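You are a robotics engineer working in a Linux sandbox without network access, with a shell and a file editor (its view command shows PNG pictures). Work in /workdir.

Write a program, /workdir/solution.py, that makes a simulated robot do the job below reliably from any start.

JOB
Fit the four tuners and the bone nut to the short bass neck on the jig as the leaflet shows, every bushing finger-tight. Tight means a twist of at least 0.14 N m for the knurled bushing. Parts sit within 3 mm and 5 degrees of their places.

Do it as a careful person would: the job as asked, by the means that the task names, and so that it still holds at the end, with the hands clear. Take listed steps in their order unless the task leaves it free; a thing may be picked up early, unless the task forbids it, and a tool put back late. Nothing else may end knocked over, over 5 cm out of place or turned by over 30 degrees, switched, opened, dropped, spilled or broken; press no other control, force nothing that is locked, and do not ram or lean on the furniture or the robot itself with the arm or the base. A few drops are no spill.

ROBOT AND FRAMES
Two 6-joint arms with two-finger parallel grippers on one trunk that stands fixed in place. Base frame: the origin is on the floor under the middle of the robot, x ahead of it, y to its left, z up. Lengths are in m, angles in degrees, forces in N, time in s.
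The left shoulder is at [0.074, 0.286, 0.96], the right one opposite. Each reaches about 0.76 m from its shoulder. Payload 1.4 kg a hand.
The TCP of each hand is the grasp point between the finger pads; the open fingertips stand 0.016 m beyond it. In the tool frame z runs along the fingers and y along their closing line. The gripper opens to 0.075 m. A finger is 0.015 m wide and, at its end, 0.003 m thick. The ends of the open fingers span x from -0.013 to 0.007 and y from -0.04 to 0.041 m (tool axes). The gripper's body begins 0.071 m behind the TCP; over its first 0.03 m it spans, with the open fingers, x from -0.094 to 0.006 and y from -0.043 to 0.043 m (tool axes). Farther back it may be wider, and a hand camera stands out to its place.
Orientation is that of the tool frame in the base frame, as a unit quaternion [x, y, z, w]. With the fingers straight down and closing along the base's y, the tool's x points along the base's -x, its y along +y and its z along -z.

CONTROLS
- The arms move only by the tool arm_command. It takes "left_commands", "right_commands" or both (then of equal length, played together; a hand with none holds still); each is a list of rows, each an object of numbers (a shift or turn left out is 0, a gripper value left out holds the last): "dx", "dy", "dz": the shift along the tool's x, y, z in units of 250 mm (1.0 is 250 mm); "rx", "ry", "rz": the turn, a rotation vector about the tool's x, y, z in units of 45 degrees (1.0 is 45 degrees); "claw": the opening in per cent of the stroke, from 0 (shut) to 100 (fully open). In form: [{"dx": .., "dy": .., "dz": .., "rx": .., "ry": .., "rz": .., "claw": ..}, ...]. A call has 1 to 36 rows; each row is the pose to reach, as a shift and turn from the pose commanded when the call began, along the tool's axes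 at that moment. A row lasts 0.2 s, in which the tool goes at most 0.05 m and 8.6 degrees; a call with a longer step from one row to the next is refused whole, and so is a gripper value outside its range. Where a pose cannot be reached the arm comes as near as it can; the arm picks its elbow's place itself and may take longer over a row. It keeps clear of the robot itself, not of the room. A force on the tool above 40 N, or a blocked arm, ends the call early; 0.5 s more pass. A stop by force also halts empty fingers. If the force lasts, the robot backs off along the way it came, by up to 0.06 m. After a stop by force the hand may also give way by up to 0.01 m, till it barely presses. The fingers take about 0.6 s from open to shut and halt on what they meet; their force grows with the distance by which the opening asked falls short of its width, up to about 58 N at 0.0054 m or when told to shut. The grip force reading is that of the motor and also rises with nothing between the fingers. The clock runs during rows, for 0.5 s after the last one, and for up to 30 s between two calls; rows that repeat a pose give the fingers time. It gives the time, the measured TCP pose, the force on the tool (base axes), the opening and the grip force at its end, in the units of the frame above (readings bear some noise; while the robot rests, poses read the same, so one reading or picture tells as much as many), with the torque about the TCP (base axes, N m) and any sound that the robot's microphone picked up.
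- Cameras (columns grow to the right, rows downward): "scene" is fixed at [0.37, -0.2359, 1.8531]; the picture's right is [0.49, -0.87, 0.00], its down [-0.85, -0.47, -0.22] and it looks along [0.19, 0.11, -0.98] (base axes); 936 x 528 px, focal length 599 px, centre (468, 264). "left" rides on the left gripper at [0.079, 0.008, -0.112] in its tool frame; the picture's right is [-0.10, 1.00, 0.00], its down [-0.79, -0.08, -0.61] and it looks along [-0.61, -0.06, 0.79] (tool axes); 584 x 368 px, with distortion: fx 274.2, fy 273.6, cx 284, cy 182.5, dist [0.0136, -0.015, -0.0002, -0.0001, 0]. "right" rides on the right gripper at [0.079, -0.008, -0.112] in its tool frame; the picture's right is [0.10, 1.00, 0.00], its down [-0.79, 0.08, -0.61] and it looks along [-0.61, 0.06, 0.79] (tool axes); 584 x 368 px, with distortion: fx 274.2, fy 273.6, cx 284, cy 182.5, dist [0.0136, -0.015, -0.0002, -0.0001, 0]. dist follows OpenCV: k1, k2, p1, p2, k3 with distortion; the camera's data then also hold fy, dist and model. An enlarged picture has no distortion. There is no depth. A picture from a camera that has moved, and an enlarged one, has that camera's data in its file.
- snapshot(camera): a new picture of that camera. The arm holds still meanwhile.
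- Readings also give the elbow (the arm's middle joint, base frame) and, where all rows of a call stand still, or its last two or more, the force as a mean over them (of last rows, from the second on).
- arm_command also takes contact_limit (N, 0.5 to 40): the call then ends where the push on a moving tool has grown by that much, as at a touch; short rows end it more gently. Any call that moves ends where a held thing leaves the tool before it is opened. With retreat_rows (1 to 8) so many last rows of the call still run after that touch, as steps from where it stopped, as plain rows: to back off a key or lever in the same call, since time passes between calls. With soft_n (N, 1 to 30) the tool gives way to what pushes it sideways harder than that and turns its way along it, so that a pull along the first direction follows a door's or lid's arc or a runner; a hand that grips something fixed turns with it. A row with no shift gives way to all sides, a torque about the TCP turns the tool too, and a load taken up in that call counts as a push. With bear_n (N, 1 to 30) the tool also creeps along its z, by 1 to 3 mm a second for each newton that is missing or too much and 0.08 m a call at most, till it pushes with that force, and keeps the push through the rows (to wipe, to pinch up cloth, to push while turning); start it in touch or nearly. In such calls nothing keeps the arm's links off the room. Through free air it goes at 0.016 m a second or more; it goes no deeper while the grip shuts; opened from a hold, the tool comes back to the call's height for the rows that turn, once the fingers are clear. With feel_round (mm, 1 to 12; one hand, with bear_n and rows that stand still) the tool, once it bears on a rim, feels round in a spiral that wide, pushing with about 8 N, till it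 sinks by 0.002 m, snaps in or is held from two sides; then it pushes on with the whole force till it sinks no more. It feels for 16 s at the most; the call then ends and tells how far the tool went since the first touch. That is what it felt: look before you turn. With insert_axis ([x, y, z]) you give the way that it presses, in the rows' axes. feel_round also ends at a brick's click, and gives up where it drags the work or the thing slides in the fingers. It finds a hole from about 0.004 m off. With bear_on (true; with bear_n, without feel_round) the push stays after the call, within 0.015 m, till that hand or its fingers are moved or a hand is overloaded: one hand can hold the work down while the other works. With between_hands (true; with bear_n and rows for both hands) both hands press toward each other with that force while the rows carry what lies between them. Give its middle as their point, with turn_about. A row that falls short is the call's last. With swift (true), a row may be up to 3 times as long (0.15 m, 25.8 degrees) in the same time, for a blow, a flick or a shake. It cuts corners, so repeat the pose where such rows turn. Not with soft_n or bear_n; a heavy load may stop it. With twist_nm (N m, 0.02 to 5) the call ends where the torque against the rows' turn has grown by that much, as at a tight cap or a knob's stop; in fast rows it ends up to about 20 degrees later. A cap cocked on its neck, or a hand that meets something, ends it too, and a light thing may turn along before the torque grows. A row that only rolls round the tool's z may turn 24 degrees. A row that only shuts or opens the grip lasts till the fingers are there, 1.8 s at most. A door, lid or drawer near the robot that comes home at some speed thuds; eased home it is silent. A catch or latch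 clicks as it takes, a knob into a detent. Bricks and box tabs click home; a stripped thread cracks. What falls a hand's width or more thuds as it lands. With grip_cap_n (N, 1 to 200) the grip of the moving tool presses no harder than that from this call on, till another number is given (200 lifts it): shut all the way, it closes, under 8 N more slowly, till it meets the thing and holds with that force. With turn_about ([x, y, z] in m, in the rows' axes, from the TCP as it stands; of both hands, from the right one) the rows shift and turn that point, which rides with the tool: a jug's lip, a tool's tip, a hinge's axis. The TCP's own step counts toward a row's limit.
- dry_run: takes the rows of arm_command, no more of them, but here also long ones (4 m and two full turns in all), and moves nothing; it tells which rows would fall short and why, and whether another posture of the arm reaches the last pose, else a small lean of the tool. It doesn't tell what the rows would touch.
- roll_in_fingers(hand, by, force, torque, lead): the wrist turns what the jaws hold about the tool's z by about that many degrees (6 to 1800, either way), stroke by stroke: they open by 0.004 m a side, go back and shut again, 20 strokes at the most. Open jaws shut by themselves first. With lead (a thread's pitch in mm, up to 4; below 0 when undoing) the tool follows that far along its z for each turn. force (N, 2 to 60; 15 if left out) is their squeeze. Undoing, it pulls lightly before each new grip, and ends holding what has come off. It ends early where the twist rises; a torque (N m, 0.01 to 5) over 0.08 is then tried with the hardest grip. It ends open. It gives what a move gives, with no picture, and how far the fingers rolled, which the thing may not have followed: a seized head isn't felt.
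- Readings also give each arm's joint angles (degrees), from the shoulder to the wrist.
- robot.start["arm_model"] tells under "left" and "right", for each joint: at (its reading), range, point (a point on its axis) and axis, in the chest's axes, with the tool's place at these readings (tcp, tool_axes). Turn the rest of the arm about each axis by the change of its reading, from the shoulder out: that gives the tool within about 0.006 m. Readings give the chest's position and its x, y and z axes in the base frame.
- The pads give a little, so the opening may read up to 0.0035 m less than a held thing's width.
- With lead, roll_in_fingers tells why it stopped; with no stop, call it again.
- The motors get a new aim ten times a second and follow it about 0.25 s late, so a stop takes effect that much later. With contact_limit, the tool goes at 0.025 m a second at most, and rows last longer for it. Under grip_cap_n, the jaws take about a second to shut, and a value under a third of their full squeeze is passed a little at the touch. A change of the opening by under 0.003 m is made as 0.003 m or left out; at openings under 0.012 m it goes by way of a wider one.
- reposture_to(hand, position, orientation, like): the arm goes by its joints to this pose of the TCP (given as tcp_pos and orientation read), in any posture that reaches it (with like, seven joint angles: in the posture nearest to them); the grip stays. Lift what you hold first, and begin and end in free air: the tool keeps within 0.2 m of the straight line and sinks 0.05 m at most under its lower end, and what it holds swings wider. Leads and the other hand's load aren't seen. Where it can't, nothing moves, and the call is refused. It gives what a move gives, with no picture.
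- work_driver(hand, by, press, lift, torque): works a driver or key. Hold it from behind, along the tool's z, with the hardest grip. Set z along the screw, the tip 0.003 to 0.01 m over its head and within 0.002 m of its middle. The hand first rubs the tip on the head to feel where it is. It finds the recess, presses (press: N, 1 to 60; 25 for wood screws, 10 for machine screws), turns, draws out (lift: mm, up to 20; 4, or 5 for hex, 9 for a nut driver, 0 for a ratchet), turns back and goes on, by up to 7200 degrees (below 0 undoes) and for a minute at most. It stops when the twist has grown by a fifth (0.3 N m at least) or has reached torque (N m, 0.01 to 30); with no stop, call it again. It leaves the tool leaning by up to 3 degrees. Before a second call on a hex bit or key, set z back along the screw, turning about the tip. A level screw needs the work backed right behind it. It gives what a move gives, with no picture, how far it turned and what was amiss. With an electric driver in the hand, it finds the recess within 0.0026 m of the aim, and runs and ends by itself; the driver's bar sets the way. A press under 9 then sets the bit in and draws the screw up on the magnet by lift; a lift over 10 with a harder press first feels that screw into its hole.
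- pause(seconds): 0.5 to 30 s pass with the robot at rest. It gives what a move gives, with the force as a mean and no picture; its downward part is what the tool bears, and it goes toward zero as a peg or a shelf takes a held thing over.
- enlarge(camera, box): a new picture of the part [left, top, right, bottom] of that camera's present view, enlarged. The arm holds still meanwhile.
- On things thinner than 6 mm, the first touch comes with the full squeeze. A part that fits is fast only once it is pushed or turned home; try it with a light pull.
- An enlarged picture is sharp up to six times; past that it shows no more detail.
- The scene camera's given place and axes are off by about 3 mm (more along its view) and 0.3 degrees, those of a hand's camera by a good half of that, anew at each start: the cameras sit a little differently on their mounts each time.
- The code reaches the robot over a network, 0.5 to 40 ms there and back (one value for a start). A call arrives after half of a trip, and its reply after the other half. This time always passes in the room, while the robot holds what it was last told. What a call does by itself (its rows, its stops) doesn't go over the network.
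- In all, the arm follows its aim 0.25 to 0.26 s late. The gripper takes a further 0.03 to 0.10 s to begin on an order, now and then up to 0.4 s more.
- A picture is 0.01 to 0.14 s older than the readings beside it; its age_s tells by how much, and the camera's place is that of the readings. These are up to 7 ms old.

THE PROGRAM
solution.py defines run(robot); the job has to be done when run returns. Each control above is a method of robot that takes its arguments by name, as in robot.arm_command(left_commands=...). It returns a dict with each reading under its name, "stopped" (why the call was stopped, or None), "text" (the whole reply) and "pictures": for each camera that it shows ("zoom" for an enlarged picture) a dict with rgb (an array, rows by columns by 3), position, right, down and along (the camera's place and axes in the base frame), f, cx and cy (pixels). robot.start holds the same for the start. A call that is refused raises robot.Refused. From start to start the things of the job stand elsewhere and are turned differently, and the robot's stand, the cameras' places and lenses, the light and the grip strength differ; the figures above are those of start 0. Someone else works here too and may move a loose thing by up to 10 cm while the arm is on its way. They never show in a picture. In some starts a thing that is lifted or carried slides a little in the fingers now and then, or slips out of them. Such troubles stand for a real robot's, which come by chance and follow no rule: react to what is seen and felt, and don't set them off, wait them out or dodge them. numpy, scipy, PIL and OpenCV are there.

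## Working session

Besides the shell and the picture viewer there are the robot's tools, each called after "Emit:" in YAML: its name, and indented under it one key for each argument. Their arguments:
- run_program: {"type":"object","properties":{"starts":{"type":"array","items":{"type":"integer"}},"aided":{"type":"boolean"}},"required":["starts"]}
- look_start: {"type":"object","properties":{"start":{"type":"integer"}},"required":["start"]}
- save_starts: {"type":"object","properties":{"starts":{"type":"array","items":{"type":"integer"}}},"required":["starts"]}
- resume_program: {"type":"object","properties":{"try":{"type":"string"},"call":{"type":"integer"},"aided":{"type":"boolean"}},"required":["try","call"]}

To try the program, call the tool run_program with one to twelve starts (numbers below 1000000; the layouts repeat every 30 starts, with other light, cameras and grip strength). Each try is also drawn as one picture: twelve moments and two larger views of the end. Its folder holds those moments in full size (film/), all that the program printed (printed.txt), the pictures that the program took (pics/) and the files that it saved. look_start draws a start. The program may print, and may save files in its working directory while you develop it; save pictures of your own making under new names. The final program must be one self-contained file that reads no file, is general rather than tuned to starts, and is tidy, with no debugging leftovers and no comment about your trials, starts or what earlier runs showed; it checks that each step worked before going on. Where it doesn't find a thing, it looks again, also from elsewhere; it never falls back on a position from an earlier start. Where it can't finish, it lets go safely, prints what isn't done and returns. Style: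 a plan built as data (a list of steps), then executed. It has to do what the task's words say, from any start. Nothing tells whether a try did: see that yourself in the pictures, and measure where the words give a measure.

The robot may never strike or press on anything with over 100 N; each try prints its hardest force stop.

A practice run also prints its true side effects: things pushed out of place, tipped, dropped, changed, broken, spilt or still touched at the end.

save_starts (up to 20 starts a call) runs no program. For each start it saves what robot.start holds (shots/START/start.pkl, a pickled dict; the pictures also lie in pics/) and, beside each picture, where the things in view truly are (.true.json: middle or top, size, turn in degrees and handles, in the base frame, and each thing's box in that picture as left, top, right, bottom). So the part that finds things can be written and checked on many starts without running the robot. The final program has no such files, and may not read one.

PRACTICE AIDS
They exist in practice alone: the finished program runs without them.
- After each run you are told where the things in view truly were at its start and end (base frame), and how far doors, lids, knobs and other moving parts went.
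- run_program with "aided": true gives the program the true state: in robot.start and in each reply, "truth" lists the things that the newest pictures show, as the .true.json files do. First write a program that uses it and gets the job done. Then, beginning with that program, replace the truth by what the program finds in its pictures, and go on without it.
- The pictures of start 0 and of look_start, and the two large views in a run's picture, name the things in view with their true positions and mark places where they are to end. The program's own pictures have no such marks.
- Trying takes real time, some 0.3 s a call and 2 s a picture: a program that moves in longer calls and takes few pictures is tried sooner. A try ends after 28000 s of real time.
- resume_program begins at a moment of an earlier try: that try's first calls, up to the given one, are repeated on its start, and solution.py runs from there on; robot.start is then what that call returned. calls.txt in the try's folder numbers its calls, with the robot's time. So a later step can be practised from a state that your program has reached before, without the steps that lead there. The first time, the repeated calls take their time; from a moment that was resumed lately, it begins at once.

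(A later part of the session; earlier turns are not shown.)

```bash
cd /workdir && wc -l src/* && cat src/00_head.py src/10_shapes.py
```

```text
   93 src/00_head.py
  267 src/10_shapes.py
  263 src/20_vision.py
  369 src/30_arm.py
  268 src/40_cell.py
  164 src/50_grips.py
  251 src/60_moves.py
  125 src/65_neck.py
  159 src/70_rings.py
   56 src/90_plan.py
 2015 total
"""Fits four tuners, their washers and bushings, and the bone nut to a bass neck on its jig.

The parts are found by laying edge models over the pictures.  The same models tell where the
hands truly are, and a filter learns from this how the arms depart from their readings.
The jig stands too far off for an upright hand, so the hands work leaning forward.
"""
import collections
import contextlib
import dataclasses
import functools
import itertools

import cv2
import numpy as np
from scipy.spatial import ConvexHull, cKDTree
from scipy.spatial.transform import Rotation

MM = 0.001
DEG = np.pi / 180
BENCH = 0.74


class Setback(Exception):
    """A step did not do what it should."""


class Halt(Setback):
    """A move was ended early."""


# ---------------------------------------------------------------- poses (4 x 4 matrices)

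def shift(x=0.0, y=0.0, z=0.0):
    pose = np.eye(4)
    pose[:3, 3] = x, y, z
    return pose


def turn(axis, degrees):
    i, j = {"x": (1, 2), "y": (2, 0), "z": (0, 1)}[axis]
    pose = np.eye(4)
    pose[i, i] = pose[j, j] = np.cos(degrees * DEG)
    pose[j, i] = np.sin(degrees * DEG)
    pose[i, j] = -pose[j, i]
    return pose


def inverse(pose):
    out = np.eye(4)
    out[:3, :3] = pose[:3, :3].T
    out[:3, 3] = -pose[:3, :3].T @ pose[:3, 3]
    return out


def apply(pose, points):
    return np.asarray(points, float) @ pose[:3, :3].T + pose[:3, 3]


def motion(twist, pivot):
    """The move that turns by twist[3:] about the pivot and shifts by twist[:3]; one for each twist."""
    pose = np.tile(np.eye(4), twist.shape[:-1] + (1, 1))
    pose[..., :3, :3] = Rotation.from_rotvec(twist[..., 3:]).as_matrix()
    pose[..., :3, 3] = twist[..., :3] + pivot - pose[..., :3, :3] @ pivot
    return pose


def gap(pose, other):
    """The shift and the rotation vector, in base axes, that lead from other to pose."""
    spin = Rotation.from_matrix(pose[:3, :3] @ other[:3, :3].T).as_rotvec()
    return np.r_[pose[:3, 3] - other[:3, 3], spin]


def heading(pose):
    return np.arctan2(pose[1, 0], pose[0, 0]) / DEG


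def slant(pose):
    return np.arccos(np.clip(pose[2, 2], -1, 1)) / DEG


def wrap(degrees, period=360):
    return (degrees + period / 2) % period - period / 2


def standing(x, y, yaw=0.0, height=0.0):
    return shift(x, y, BENCH + height) @ turn("z", yaw)


def spread(xy, z, tilt, yaw):
    """Standard deviations of a pose, from millimetres and degrees."""
    return np.array([xy * MM, xy * MM, z * MM, tilt * DEG, tilt * DEG, yaw * DEG]) + 1e-7


# ---------------------------------------------------------------- shapes (in mm)

WALL, WOOD, CHERRY, CORK = (150, 135, 105), (175, 143, 97), (170, 110, 60), (160, 110, 62)
MAPLE, ROSEWOOD, WALNUT = (212, 160, 66), (62, 50, 50), (95, 62, 48)
BLACK, GRAPHITE, SLATE, SHADOW = (28, 28, 28), (35, 35, 35), (55, 58, 60), (55, 35, 18)
BONE, BRASS, BRONZE = (240, 235, 212), (235, 190, 50), (150, 95, 20)
STEEL, SHINE, MIRROR = (185, 178, 162), (225, 222, 212), None


class Solid:
    """A convex piece of a thing: its face planes, its edges, points on its skin and its colour.

    traced tells which edges are looked for in pictures: "all", "upper" or "none".
    """

    def __init__(self, corners, colour, traced="all"):
        corners = np.asarray(corners, float) * MM
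        hull = ConvexHull(corners)
        self.planes, face = np.unique(np.round(hull.equations, 7), axis=0, return_inverse=True)
        self.corners, self.colour = corners[hull.vertices], colour
        self.triangles = corners[hull.simplices]
        ends, faces = [], []
        for i, simplex in enumerate(hull.simplices):
            for k, j in enumerate(hull.neighbors[i]):
                underneath = min(self.planes[face[i], 2], self.planes[face[j], 2]) < -0.9
                wanted = traced == "all" or (traced == "upper" and not underneath)
                if i < j and face[i] != face[j] and wanted:
                    a, b = corners[np.delete(simplex, k)]
                    cuts = np.linspace(a, b, int(np.linalg.norm(b - a) / 0.02) + 2)
                    ends += zip(cuts, cuts[1:])
                    faces += [(face[i], face[j])] * (len(cuts) - 1)
        self.ends, self.faces = np.reshape(ends, (-1, 2, 3)), np.array(faces, int).reshape(-1, 2)
        normals = self.planes[self.faces, :3]
        self.sharp = (normals[:, 0] * normals[:, 1]).sum(1) < 0.5

    @functools.lru_cache(None)
    def skin(self, spacing):
        points = [self.corners]
        for triangle in self.triangles:
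            tip = np.linalg.norm(np.roll(triangle, 1, 0) - np.roll(triangle, -1, 0), axis=1).argmin()
            a, b, c = np.roll(triangle, -tip, 0)
            length = max(np.linalg.norm(b - a), np.linalg.norm(c - a))
            for share in np.linspace(0, 1, int(length / spacing) + 2)[1:]:
                count = int(share * np.linalg.norm(c - b) / spacing) + 2
                points.append(np.linspace(a + share * (b - a), a + share * (c - a), count))
        points = np.concatenate(points)
        return points[np.unique(np.round(points / (0.7 * spacing)), axis=0, return_index=True)[1]]


def prism(outline, low, high, colour, traced="all"):
    return Solid([(x, y, z) for x, y in outline for z in (low, high)], colour, traced)


def box(xs, ys, zs, colour, traced="all"):
    return Solid(list(itertools.product(xs, ys, zs)), colour, traced)


def lathe(profile, colour, x=0.0, y=0.0, sides=24, traced="all"):
    """A round piece with an upright axis, from (diameter, height) pairs."""
    angles = np.arange(sides) * 2 * np.pi / sides
    return Solid([(x + d / 2 * np.cos(a), y + d / 2 * np.sin(a), z)
                  for d, z in profile for a in angles], colour, traced)


def spot(diameter, z, colour, x=0.0, y=0.0, sides=24):
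    return lathe([(diameter, z), (diameter, z + 0.06)], colour, x, y, sides)


PITCH = 45.0
BOARD, RIM, CORK_TOP = 18.0, 25.0, 24.0
CASE, THREAD_TOP, POST_TOP = 14.0, 38.0, 52.0
HEAD_BACK, HEAD_FACE, SLOT_FLOOR, FRETBOARD = 8.0, 22.0, 24.0, 29.0
NECK_AXIS, SLOT, NECK_END = -12.0, -180.0, -554.5
RIDGE, SEAT_PITCH, WASHER_THICK, BUSHING_HIGH, NUT_HIGH = 15.0, 48.0, 2.0, 9.0, 10.5


def half_width(y):
    return 19.0 + 9.0 * (y - SLOT) / (NECK_END - SLOT)


def jig_shape():
    """The origin is on the bench under the first pocket; the pockets follow along -y."""
    solids = [box((-52.2, 62.6), (40.0, -569.2), (0, BOARD), CHERRY),
              box((-47.0, 23.0), (-490.0, -549.5), (BOARD, CORK_TOP), CORK)]
    for x, y in itertools.product((-40.7, 50.6), (28.1, -560.3)):
        solids.append(lathe([(7.4, BOARD), (4.4, BOARD + 1.5)], STEEL, x, y, 12))
    for y in -PITCH * np.arange(4):
        high = (BOARD, RIM)
        solids.append(box((-19.5, -16.0), (y - 17.4, y + 17.4), high, SLATE))
        for side in (-1, 1):
            solids.append(box((-19.5, 19.5), (y + side * 13.5, y + side * 17.4), high, SLATE))
            solids.append(box((16.0, 19.5), (y + side * 5.5, y + side * 17.4), high, SLATE))
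    return solids


def neck_shape():
    """The origin is under the first hole, level with the back of the heel."""
    def strip(start, end):
        return [(NECK_AXIS + side * half_width(y), y) for y in (start, end) for side in (-1, 1)]

    head = [(17.8, 23.8), (13.8, 27.8), (-15.9, 27.8), (-46.0, -9.9), (-52.0, -124.8),
            (-31.0, -172.0), (7.0, -172.0), (17.8, -150.0)]
    back = [(NECK_AXIS + half_width(y) * np.cos(a), y, SLOT_FLOOR - 22 * np.sin(a))
            for y in (-172.0, -470.0) for a in np.linspace(0, np.pi, 9)]
    solids = [prism(head, HEAD_BACK, HEAD_FACE, MAPLE, "upper"),
              prism(strip(SLOT - 3, NECK_END), SLOT_FLOOR, FRETBOARD, ROSEWOOD),
              prism(strip(SLOT + 3, SLOT + 8), SLOT_FLOOR, FRETBOARD, ROSEWOOD),
              Solid(back, MAPLE, "none"),
              prism(strip(-470.0, NECK_END), 0, SLOT_FLOOR, MAPLE, "none")]
    solids += [spot(13.0, HEAD_FACE, SHADOW, 0, -PITCH * i) for i in range(4)]
    frets = SLOT - 583.2 * (1 - 0.5 ** (np.arange(18) / 12))
    solids += [spot(5.5, FRETBOARD, BONE, NECK_AXIS, frets[i - 1:i + 1].mean(), 12)
               for i in (3, 5, 7, 9, 12, 15, 17)]
    return solids


def tuner_shape(dull, key_colour):
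    """The origin is under the post; the key points along x.  The lid shines, but for a dull margin."""
    def rounded(*corners):
        return [(sx * (15.0 - a), sy * (12.9 - b), z) for sx in (-1, 1) for sy in (-1, 1) for a, b, z in corners]

    key = [(x, side * y) for x, y in ((30.6, 5.9), (44.3, 14.7), (55.0, 9.8)) for side in (-1, 1)]
    return [Solid(rounded((2, 2, 0), (0, 2, 2), (2, 0, 2), (0, 2, CASE - 1.3), (2, 0, CASE - 1.3)), MIRROR),
            Solid(rounded((dull, 2, CASE - 1.3), (2, dull, CASE - 1.3), (2, 2, CASE)), SHINE),
            Solid(rounded(*[(a, b, CASE - z) for a, b in ((-0.05, 2), (2, -0.05)) for z in (1.3, 3.5)]), STEEL, "none"),
            prism(key, 8.2, 11.7, key_colour, "upper"), box((15, 31), (-2.2, 2.2), (7.8, 12), STEEL, "none"),
            lathe([(11.8, CASE), (11.8, THREAD_TOP - 1.5), (9, THREAD_TOP)], MIRROR),
            lathe([(9, THREAD_TOP), (9, POST_TOP - 2.5), (6.2, POST_TOP)], MIRROR),
            spot(6.2, POST_TOP, STEEL, sides=16)]


def rest_shape():
    """The origin is on the bench under the first washer; the others follow along -y."""
    return [box((-21.8, 21.8), (24.5, -224.5), (0, 6), WALNUT),
            box((-3, 3), (21, -165), (6, RIDGE), WALNUT, "none"),
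            box((-7, 7), (-186, -210), (6, 11), WALNUT, "none")]


def surroundings_shape():
    """What the hands keep out of, in the jig's frame: the leaflet behind it and the next workplace."""
    return [box((85, 400), (-1500, 600), (0, 250), WALL, "none"),
            box((-160, 400), (-1500, -940), (0, 200), WALL, "none"),
            box((-178, -106), (-896, -824), (0, 26), WALL, "none"),
            lathe([(48, 0), (48, 105)], WALL, -142, -860, 12, "none")]


def ring_shape(outer, high, colour):
    return [lathe([(outer - 1.6, 0), (outer, 0.8), (outer, high - 0.6), (outer - 1, high - 0.1)], colour, sides=32)]


def finger_shape(side):
    """In tool axes, with the pad at y = 0; from its end back to the slide."""
    sections = [[(x, side * y, z) for x in (back, 6.0) for y in (0, thick)]
                for back, thick, z in ((-5.9, 2.9, 14.3), (-26.2, 7.5, -12.3), (-50.0, 26.1, -58.2))]
    return [Solid(sections[0] + sections[1], BLACK), Solid(sections[1] + sections[2], BLACK)]


SHAPES = {
    "jig": jig_shape(),
    "neck": neck_shape(),
    "tuner": tuner_shape(0.1, STEEL),
    "tuner from above": tuner_shape(1.7, MIRROR),
    "rest": rest_shape(),
    "washer": ring_shape(24, WASHER_THICK, GRAPHITE) + [spot(13.3, WASHER_THICK, WALNUT)],
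    "bushing": ring_shape(20.3, BUSHING_HIGH, BRONZE) + [spot(19.8, BUSHING_HIGH - 0.1, BRASS),
                                                         spot(13.6, BUSHING_HIGH, (85, 62, 35))],
    "nut": [box((-19, 19), (-2.4, 2.4), (0, NUT_HIGH), BONE)],
    "bench": [box((-500, 700), (-1500, 1500), (-30, 0), WOOD, "none")],
    "surroundings": surroundings_shape(),
    "finger+": finger_shape(1),
    "finger-": finger_shape(-1),
    "palm": [box((-94, 6), (-48, 48), (-101, -58), BLACK, "none"),
             box((-76, -12), (-32, 32), (-200, -101), BLACK, "none")],
    "camera": [box((62, 96), (-25, 25), (-132, -100), BLACK, "none"),
               box((-12, 70), (-6, 6), (-135, -112), BLACK, "none")],
}


def tip_over(name, down, height, shine=None):
    """Adds the shape of a part that lies with that direction down, and gives the pose of the part in it.

    The origin is under the part's axis at that height, and the top lies toward x.  Of a metal part,
    only the face that is turned up shines.
    """
    solids, up = SHAPES[name.split()[0]], -np.array(down) / np.linalg.norm(down)
    across, pose = np.cross(up, (0, 0, 1)) / np.hypot(*up[:2]), np.eye(4)
    pose[:3, :3] = np.cross(across, up), across, up
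    pose[:3, 3] = -pose[0, 2] * height * MM, 0, -min((solid.corners @ up).min() for solid in solids)
    pieces = [(solid, MIRROR if shine else solid.colour) for solid in solids if len(solid.ends)]
    pieces += [(box(*shine, (1, CASE - 1), SHINE), SHINE)] if shine else []
    SHAPES[name] = [Solid(apply(pose, solid.corners) / MM, colour) for solid, colour in pieces]
    return pose


TIPPED = {name: tip_over(name, *how) for name, *how in (
    ("tuner on its left", (-0.03, 0.97, 0.23), 31, ((-14, 14), (-13, -12))),
    ("tuner on its right", (-0.03, -0.97, 0.23), 31, ((-14, 14), (12, 13))),
    ("tuner on its back", (-0.96, 0, 0.28), 31, ((14.1, 15.1), (-12, 12))),
    ("nut on its side", (0, 1, 0), NUT_HIGH / 2))}


class Thing:
    """A shape at a pose."""

    def __init__(self, kind, pose):
        self.kind, self.pose, self.solids = kind, pose, SHAPES[kind]

    @property
    def place(self):
        return self.pose[:3, 3]

    def moved(self, move):
        return Thing(self.kind, move @ self.pose)

    def skin(self, spacing=0.004):
        return apply(self.pose, np.concatenate([solid.skin(spacing) for solid in self.solids]))


GROUND = Thing("bench", standing(0.6, 0))


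def hand_parts(pose, width):
    return [Thing("finger+", pose @ shift(y=width / 2)), Thing("finger-", pose @ shift(y=-width / 2)),
            Thing("palm", pose)]


@functools.lru_cache(None)
def hand_skin(width):
    parts = hand_parts(np.eye(4), width) + [Thing("camera", np.eye(4))]
    return np.concatenate([part.skin(0.003 if "finger" in part.kind else 0.008) for part in parts])


class Relief:
    """How high the things stand over each square millimetre of the bench, with a margin round them."""

    CORNER, SIZE = np.array([0.0, -0.9]), np.array([1000, 1800])

    def __init__(self, things, margin):
        heights = np.zeros(self.SIZE, np.float32)
        solids = [apply(thing.pose, solid.corners) for thing in things for solid in thing.solids]
        for corners in sorted(solids, key=lambda corners: corners[:, 2].max()):
            outline = cv2.convexHull(self.cells(corners)[:, ::-1].copy())
            cv2.fillConvexPoly(heights, outline, float(corners[:, 2].max() - BENCH))
        disc = cv2.getStructuringElement(cv2.MORPH_ELLIPSE, (2 * round(margin / MM) + 1,) * 2)
        self.heights = cv2.dilate(heights, disc)

    def cells(self, points):
        return np.clip(np.round((points[:, :2] - self.CORNER) / MM), 0, self.SIZE - 1).astype(np.int32)

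    def under(self, points):
        return BENCH + self.heights[tuple(self.cells(points).T)].astype(float)

    def headroom(self, points):
        return (points[:, 2] - self.under(points)).min()

    def lay(self, thing):
        """The pose in which a thing with a flat base comes to rest at its place, level or leaning."""
        pose = standing(*thing.place[:2], heading(thing.pose))
        base = Thing(thing.kind, pose).skin(0.002)
        base = base[base[:, 2] < BENCH + MM]
        props = np.c_[base[:, :2] - pose[:2, 3], self.under(base) - BENCH]
        planes = ConvexHull(np.vstack([props, (0, 0, -1)])).equations
        plane = min(planes[planes[:, 2] > 0.01], key=lambda plane: -plane[3] / plane[2])
        tilt = np.cross((0, 0, 1), plane[:3]) / np.sinc(np.arccos(min(plane[2], 1)) / np.pi)
        return motion(np.r_[0, 0, -plane[3] / plane[2], tilt], pose[:3, 3]) @ pose
```

```bash
cd /workdir && cat src/20_vision.py
```

```text
# ---------------------------------------------------------------- laying shapes over pictures

class View:
    """A picture with its camera; the pose's axes are the picture's right, down and along."""

    def __init__(self, picture):
        self.rgb = np.ascontiguousarray(picture["rgb"], np.uint8)
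        self.size = np.array(self.rgb.shape[1::-1])
        self.focal = np.array([picture["f"], picture.get("fy", picture["f"])], float)
        self.centre = np.array([picture["cx"], picture["cy"]], float)
        self.bend = np.asarray(picture.get("dist", (0, 0)), float)[:2]
        self.pose = np.eye(4)
        axes = np.stack([picture["right"], picture["down"], picture["along"]], 1)
        self.pose[:3, :3] = Rotation.from_matrix(axes).as_matrix()
        self.pose[:3, 3] = picture["position"]
        self.blurred = {}

    def swell(self, flat):
        r2 = np.minimum((flat ** 2).sum(-1, keepdims=True), 2.0)
        return 1 + r2 * (self.bend[0] + r2 * self.bend[1])

    def depth(self, points):
        return (points - self.pose[:3, 3]) @ self.pose[:3, 2]

    def project(self, points):
        local = (np.asarray(points, float) - self.pose[:3, 3]) @ self.pose[:3, :3]
        flat = local[..., :2] / np.maximum(local[..., 2:], 1e-3)
        return flat * self.swell(flat) * self.focal + self.centre

    def rays(self, pixels):
        flat = (np.asarray(pixels, float) - self.centre) / self.focal
        flat = flat / self.swell(flat / self.swell(flat))
        return flat @ self.pose[:3, :2].T + self.pose[:3, 2]

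    def shows(self, pixels, border=0):
        return ((pixels > border) & (pixels < self.size - border)).all(-1)

    def gain(self):
        """The factors that bring the bench top, which most of the work area shows, to its own colour."""
        level = np.stack(np.meshgrid(np.linspace(0.4, 0.8, 40), np.linspace(-0.5, 0.4, 80), BENCH), -1)
        pixels = self.project(level.reshape(-1, 3))
        seen = self.colours(pixels[None], 2.0)[0, self.shows(pixels)]
        return np.float32(WOOD) / np.median(seen, axis=0).clip(20) if len(seen) else 1.0

    def colours(self, pixels, blur):
        if blur not in self.blurred:
            self.blurred[blur] = cv2.GaussianBlur(self.rgb, (0, 0), blur)
        return cv2.remap(self.blurred[blur], (pixels - 0.5).astype(np.float32), None,
                         cv2.INTER_LINEAR, borderMode=cv2.BORDER_REPLICATE).astype(np.float32)


def cast(view, things, pixels):
    """What each pixel should show: its depth, the solid's number and its colour (nan: a mirror)."""
    rays = view.rays(pixels)
    depth, owner = np.full(len(rays), 9.0), np.full(len(rays), -1)
    colour = np.tile(np.array(WALL, float), (len(rays), 1))
    number = -1
    for thing in things:
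        eye, local = apply(inverse(thing.pose), view.pose[:3, 3]), rays @ thing.pose[:3, :3]
        for solid in thing.solids:
            number += 1
            corners = apply(thing.pose, solid.corners)
            ahead = view.depth(corners) > 0.01
            if not ahead.any():
                continue
            near = np.arange(len(rays))
            if ahead.all():
                outline = view.project(corners)
                near = near[((pixels > outline.min(0) - 2) & (pixels < outline.max(0) + 2)).all(1)]
            if not len(near):
                continue
            slope = local[near] @ solid.planes[:, :3].T + 1e-12
            meets = -(solid.planes[:, :3] @ eye + solid.planes[:, 3]) / slope
            entries = np.where(slope < 0, meets, -9.0)
            face, entry = entries.argmax(1), entries.max(1)
            hit = (entry < np.where(slope > 0, meets, 9.0).min(1)) & (entry > 0) & (entry < depth[near])
            upward = solid.planes[face[hit], :3] @ thing.pose[2, :3]
            near = near[hit]
            depth[near], owner[near] = entry[hit], number
            shade = (0.65 + 0.35 * upward)[:, None]
            colour[near] = shade * solid.colour if solid.colour else np.nan
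    return depth, owner, colour


class Edges:
    """Points on the visible edges of some things, with the change of colour expected at each."""

    def __init__(self, view, things, others, spacing=4.0):
        ends, owners, number = [np.zeros((0, 2, 3))], [np.zeros((0, 2), int)], -1
        for k, thing in enumerate(things):
            eye = apply(inverse(thing.pose), view.pose[:3, 3])
            for solid in thing.solids:
                number += 1
                if len(solid.ends):
                    front = (solid.planes[:, :3] @ eye + solid.planes[:, 3] > 0)[solid.faces].sum(1)
                    seen = (front == 1) | ((front == 2) & solid.sharp)
                    ends.append(apply(thing.pose, solid.ends[seen]))
                    owners.append(np.tile([number, k], (seen.sum(), 1)))
        ends, owners = np.concatenate(ends), np.concatenate(owners)
        pixels = view.project(ends)
        keep = (view.depth(ends) > 0.02).all(1) & view.shows(pixels.mean(1), -0.3 * view.size[0])
        ends, owners, run = ends[keep], owners[keep], pixels[keep, 1] - pixels[keep, 0]
        lengths = np.linalg.norm(run, axis=1) + 1e-9
        marks = np.arange(spacing / 2, lengths.sum(), max(spacing, lengths.sum() / 2500))
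        piece = np.searchsorted(lengths.cumsum(), marks)
        share = (lengths.cumsum()[piece] - marks) / lengths[piece]
        points = ends[piece, 1] + share[:, None] * (ends[piece, 0] - ends[piece, 1])
        normals = (run[piece] / lengths[piece, None])[:, ::-1] * [1, -1]
        pixels = view.project(points)
        sides = np.concatenate([pixels + 1.2 * normals, pixels - 1.2 * normals])
        depth, owner, colour = (np.array(np.split(a, 2)) for a in cast(view, things + others, sides))
        own, mirror = owner == owners[piece, 0], np.isnan(colour[..., 0]).any(0)
        hidden = (~own & (depth < view.depth(points) - 0.004 - 3 * view.depth(points) ** 2
                          / view.focal[0] / np.abs(view.pose[2, 3] - points[:, 2]).clip(0.02))).any(0)
        contrast = np.nan_to_num(colour[0] - colour[1])
        strength = np.linalg.norm(contrast, axis=1)
        keep = (view.shows(pixels, 4) & own.any(0) & ~hidden
                & np.where(mirror, ~np.isnan(colour[..., 0]).all(0), strength > 25))
        self.view, self.points, self.normals = view, points[keep], normals[keep]
        self.contrast = (contrast / (strength[:, None] + 1e-9))[keep]
        self.mirror, self.thing = mirror[keep], owners[piece, 1][keep]

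    def response(self, change):
        """How well changes of colour (edges by trials by 3) match what is expected, 0 to 1."""
        signed = np.einsum("ijk,ik->ij", change, self.contrast)
        value = np.where(self.mirror[:, None], 0.7 * np.linalg.norm(change, axis=2), signed)
        return value.clip(0) / (np.abs(value) + 12)

    def scores(self, moves, blur):
        """The mean match of the edges after each of the moves."""
        scores = []
        for some in np.array_split(moves, len(moves) // 400 + 1):
            points = np.einsum("kab,ib->ika", some[:, :3, :3], self.points) + some[:, :3, 3]
            pixels, step = self.view.project(points), blur * self.normals[:, None]
            change = self.view.colours(pixels + step, blur) - self.view.colours(pixels - step, blur)
            scores.append((self.response(0.5 * change) * self.view.shows(pixels)).mean(0))
        return np.concatenate(scores)

    def offsets(self, move, reach):
        """How far along its normal each edge is found, and how clearly."""
        steps = np.arange(-reach - 2, reach + 2.01, 0.5)
        pixels = self.view.project(apply(move, self.points))[:, None] + steps[:, None] * self.normals[:, None]
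        along = 1.5 * self.normals[:, None, ::-1] * [1, -1]
        profile = sum(self.view.colours(pixels + k * along, 0.7) for k in (-1, 0, 1)) / 3
        match, steps = self.response((profile[:, 3:] - profile[:, :-3]) / 1.5), steps[:-3] + 0.75
        left, middle, right = match[:, :-2], match[:, 1:-1], match[:, 2:]
        peaks = np.where((middle >= left) & (middle > right), middle, 0)
        best = (peaks * np.exp(-0.5 * (steps[1:-1] / reach) ** 2)).argmax(1)
        a, b, c = (m[np.arange(len(best)), best] for m in (left, middle, right))
        found = steps[1:-1][best] + 0.25 * ((a - c) / np.minimum(a - 2 * b + c, -1e-6)).clip(-2, 2)
        return found, (2.5 * peaks[np.arange(len(best)), best] - 0.25).clip(0, 1)

    def jacobian(self, move, pivot):
        points = apply(move, self.points)
        here = self.view.project(points)
        slope = np.stack([((self.view.project(points + 1e-5 * axis) - here) * self.normals).sum(1)
                          for axis in np.eye(3)], 1) / 1e-5
        return np.hstack([slope, np.cross(points - pivot, slope)])


class Fit:
    """The move that lays some things over pictures of them, and how well it does.

    sigma holds the move to what is likely; information is what the pictures tell about it,
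    and quality the share of the expected edges that is seen.
    """

    def __init__(self, views, things, others, pivot, sigma, reaches=(6, 3, 1.5), start=None):
        self.move = np.eye(4) if start is None else start
        self.information, self.quality, self.count = np.zeros((6, 6)), 0.0, 0
        self.shares = np.zeros((2, len(things)))
        prior = np.diag(np.asarray(sigma) ** -2.0) if np.ndim(sigma) == 1 else np.linalg.inv(sigma)
        for reach in reaches:
            moved = [thing.moved(self.move) for thing in things]
            sets = [e for e in (Edges(view, moved, others) for view in views) if len(e.points)]
            if not sets:
                return
            base = inverse(self.move)
            for _ in range(3):
                since, centre = self.move @ base, apply(self.move, pivot)
                found, clear = map(np.concatenate, zip(*(e.offsets(since, reach) for e in sets)))
                jacobian = np.concatenate([e.jacobian(since, centre) for e in sets])
                so_far, step = gap(self.move @ shift(*pivot), shift(*pivot)), np.zeros(6)
                for width in (reach, 0.6 * reach, 0.4 * reach + 0.2):
                    weight = clear / (1 + ((found - jacobian @ step) / width) ** 2) ** 2
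                    self.information = jacobian.T @ (jacobian * weight[:, None]) / (2 + reach) ** 2
                    pull = jacobian.T @ (weight * found) / (2 + reach) ** 2
                    step = np.linalg.solve(self.information + prior, pull - prior @ so_far)
                self.move = motion(step, centre) @ self.move
        seen = clear * np.exp(-0.5 * ((found - jacobian @ step) / 1.2) ** 2)
        owner = np.concatenate([e.thing for e in sets])
        self.shares = np.array([np.bincount(owner, w, len(things)) for w in (seen, None)])
        self.quality, self.count = seen.mean(), len(seen)


def best_fit(views, things, others, pivot, sigma, moves, blur=2.0, tries=3):
    """Tries the moves on the views and refines the best few that differ."""
    counts = {view: len(Edges(view, things, others).points) for view in views}
    sets = [Edges(view, things, others, 4.0 * max(1, count / 250)) for view, count in counts.items() if count >= 10]
    if not sets:
        return Fit(views, things, others, pivot, sigma)
    scores, fits = sum(edges.scores(moves, blur) for edges in sets), []
    probes = sets[-1].points[::len(sets[-1].points) // 6 + 1]
    places = sets[-1].view.project(np.einsum("kab,ib->kia", moves[:, :3, :3], probes) + moves[:, None, :3, 3])
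    for _ in range(tries):
        best = scores.argmax()
        if fits and scores[best] < 0.75 * top:
            break
        top = top if fits else scores[best]
        fits.append(Fit(views, things, others, pivot, sigma, (3 * blur, 2 * blur, 3, 1.5), moves[best]))
        scores[np.linalg.norm(places - places[best], axis=2).mean(1) < 3 * blur] = -1
    most = max(fit.count for fit in fits) + 1
    return max(fits, key=lambda fit: fit.quality * min(1, fit.count / most / 0.7))


def grid(pivot, axes, spans, steps):
    """Moves along and about the given axes: spans and steps hold three shifts and three turns."""
    ranges = [np.arange(-round(span / step), round(span / step) + 1) * step if span else [0.0]
              for span, step in zip(spans, steps)]
    twists = np.stack(np.meshgrid(*ranges), -1).reshape(-1, 2, 3) @ axes.T
    return motion(twists.reshape(-1, 6), pivot)


def scatter(pivot, sigma, count=600):
    """Moves of a likely size, the first of them none at all."""
    sizes = np.linspace(0, 2, count)[:, None] ** 0.5
    return motion(np.random.default_rng(0).normal(size=(count, 6)) * sigma * sizes, pivot)


def slopes(picture, hue, low, high):
    """Which way a map grows in that hue between two levels, with strong edges counting alike."""
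    grey = np.clip((picture @ np.float32(hue) - low) / (high - low), 0.1, 0.9).astype(np.float32)
    slope = np.stack(np.gradient(cv2.GaussianBlur(grey, (0, 0), 1.2)), -1)
    return slope / (np.linalg.norm(slope, axis=2, keepdims=True) + 0.15)


def likely_poses(view, model, top, yaws, region, ground, hue=None, step=0.0015):
    """Where and how turned a thing, lying as the model does on a ground of that colour, best matches the picture."""
    corners = apply(model.pose, np.concatenate([solid.corners for solid in model.solids]))
    radius = int(min(np.linalg.norm(corners[:, :2], axis=1).max(), 0.2) / step) + 4
    size = (np.subtract(region[1], region[0]) / step).astype(int) + 1
    x, y = np.meshgrid(*(region[0][i] + step * np.arange(-radius, size[i] + radius) for i in (0, 1)),
                       indexing="ij")
    level = np.stack([x, y, np.full_like(x, model.place[2] + top * MM)], -1)
    shown = view.shows(view.project(level), 2) & (view.depth(level) > 0.02)
    eye = View({"rgb": np.zeros((2 * radius + 1,) * 2 + (3,)), "f": 5 / step, "cx": radius, "cy": radius,
                "position": (0, 0, level[0, 0, 2] + 5), "right": (0, 1, 0), "down": (1, 0, 0),
                "along": (0, 0, -1)})
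    _, owner, drawn = cast(eye, [model], np.indices(eye.size).T.reshape(-1, 2))
    drawn = np.where(owner[:, None] < 0, ground, np.where(np.isnan(drawn), STEEL, drawn))
    hue = (drawn - ground).mean(0) if hue is None else hue
    drawn = drawn.reshape(eye.rgb.shape).astype(np.float32)
    low, high = np.dot(ground, hue), (drawn @ hue).max()
    field = slopes(view.colours(view.project(level), 0.7) * view.gain(), hue, low, high) * shown[..., None]
    best, best_yaw = np.full(size, -1.0), np.zeros(size)
    for yaw in yaws:
        spin = cv2.getRotationMatrix2D((radius, radius), float(yaw), 1)
        pattern = slopes(cv2.warpAffine(drawn, spin, drawn.shape[:2], borderValue=ground), hue, low, high)
        score = cv2.matchTemplate(field, pattern, cv2.TM_CCORR) / (pattern ** 2).sum()
        best_yaw[score > best], best = yaw, np.maximum(score, best)
    peaks = np.argwhere((best >= cv2.dilate(best, np.ones((9, 9)))) & (best > 0.25))
    return [(shift(*(region[0] + step * peak)) @ turn("z", best_yaw[tuple(peak)]) @ model.pose,
             best[tuple(peak)]) for peak in peaks[np.argsort(-best[tuple(peaks.T)])]]
```

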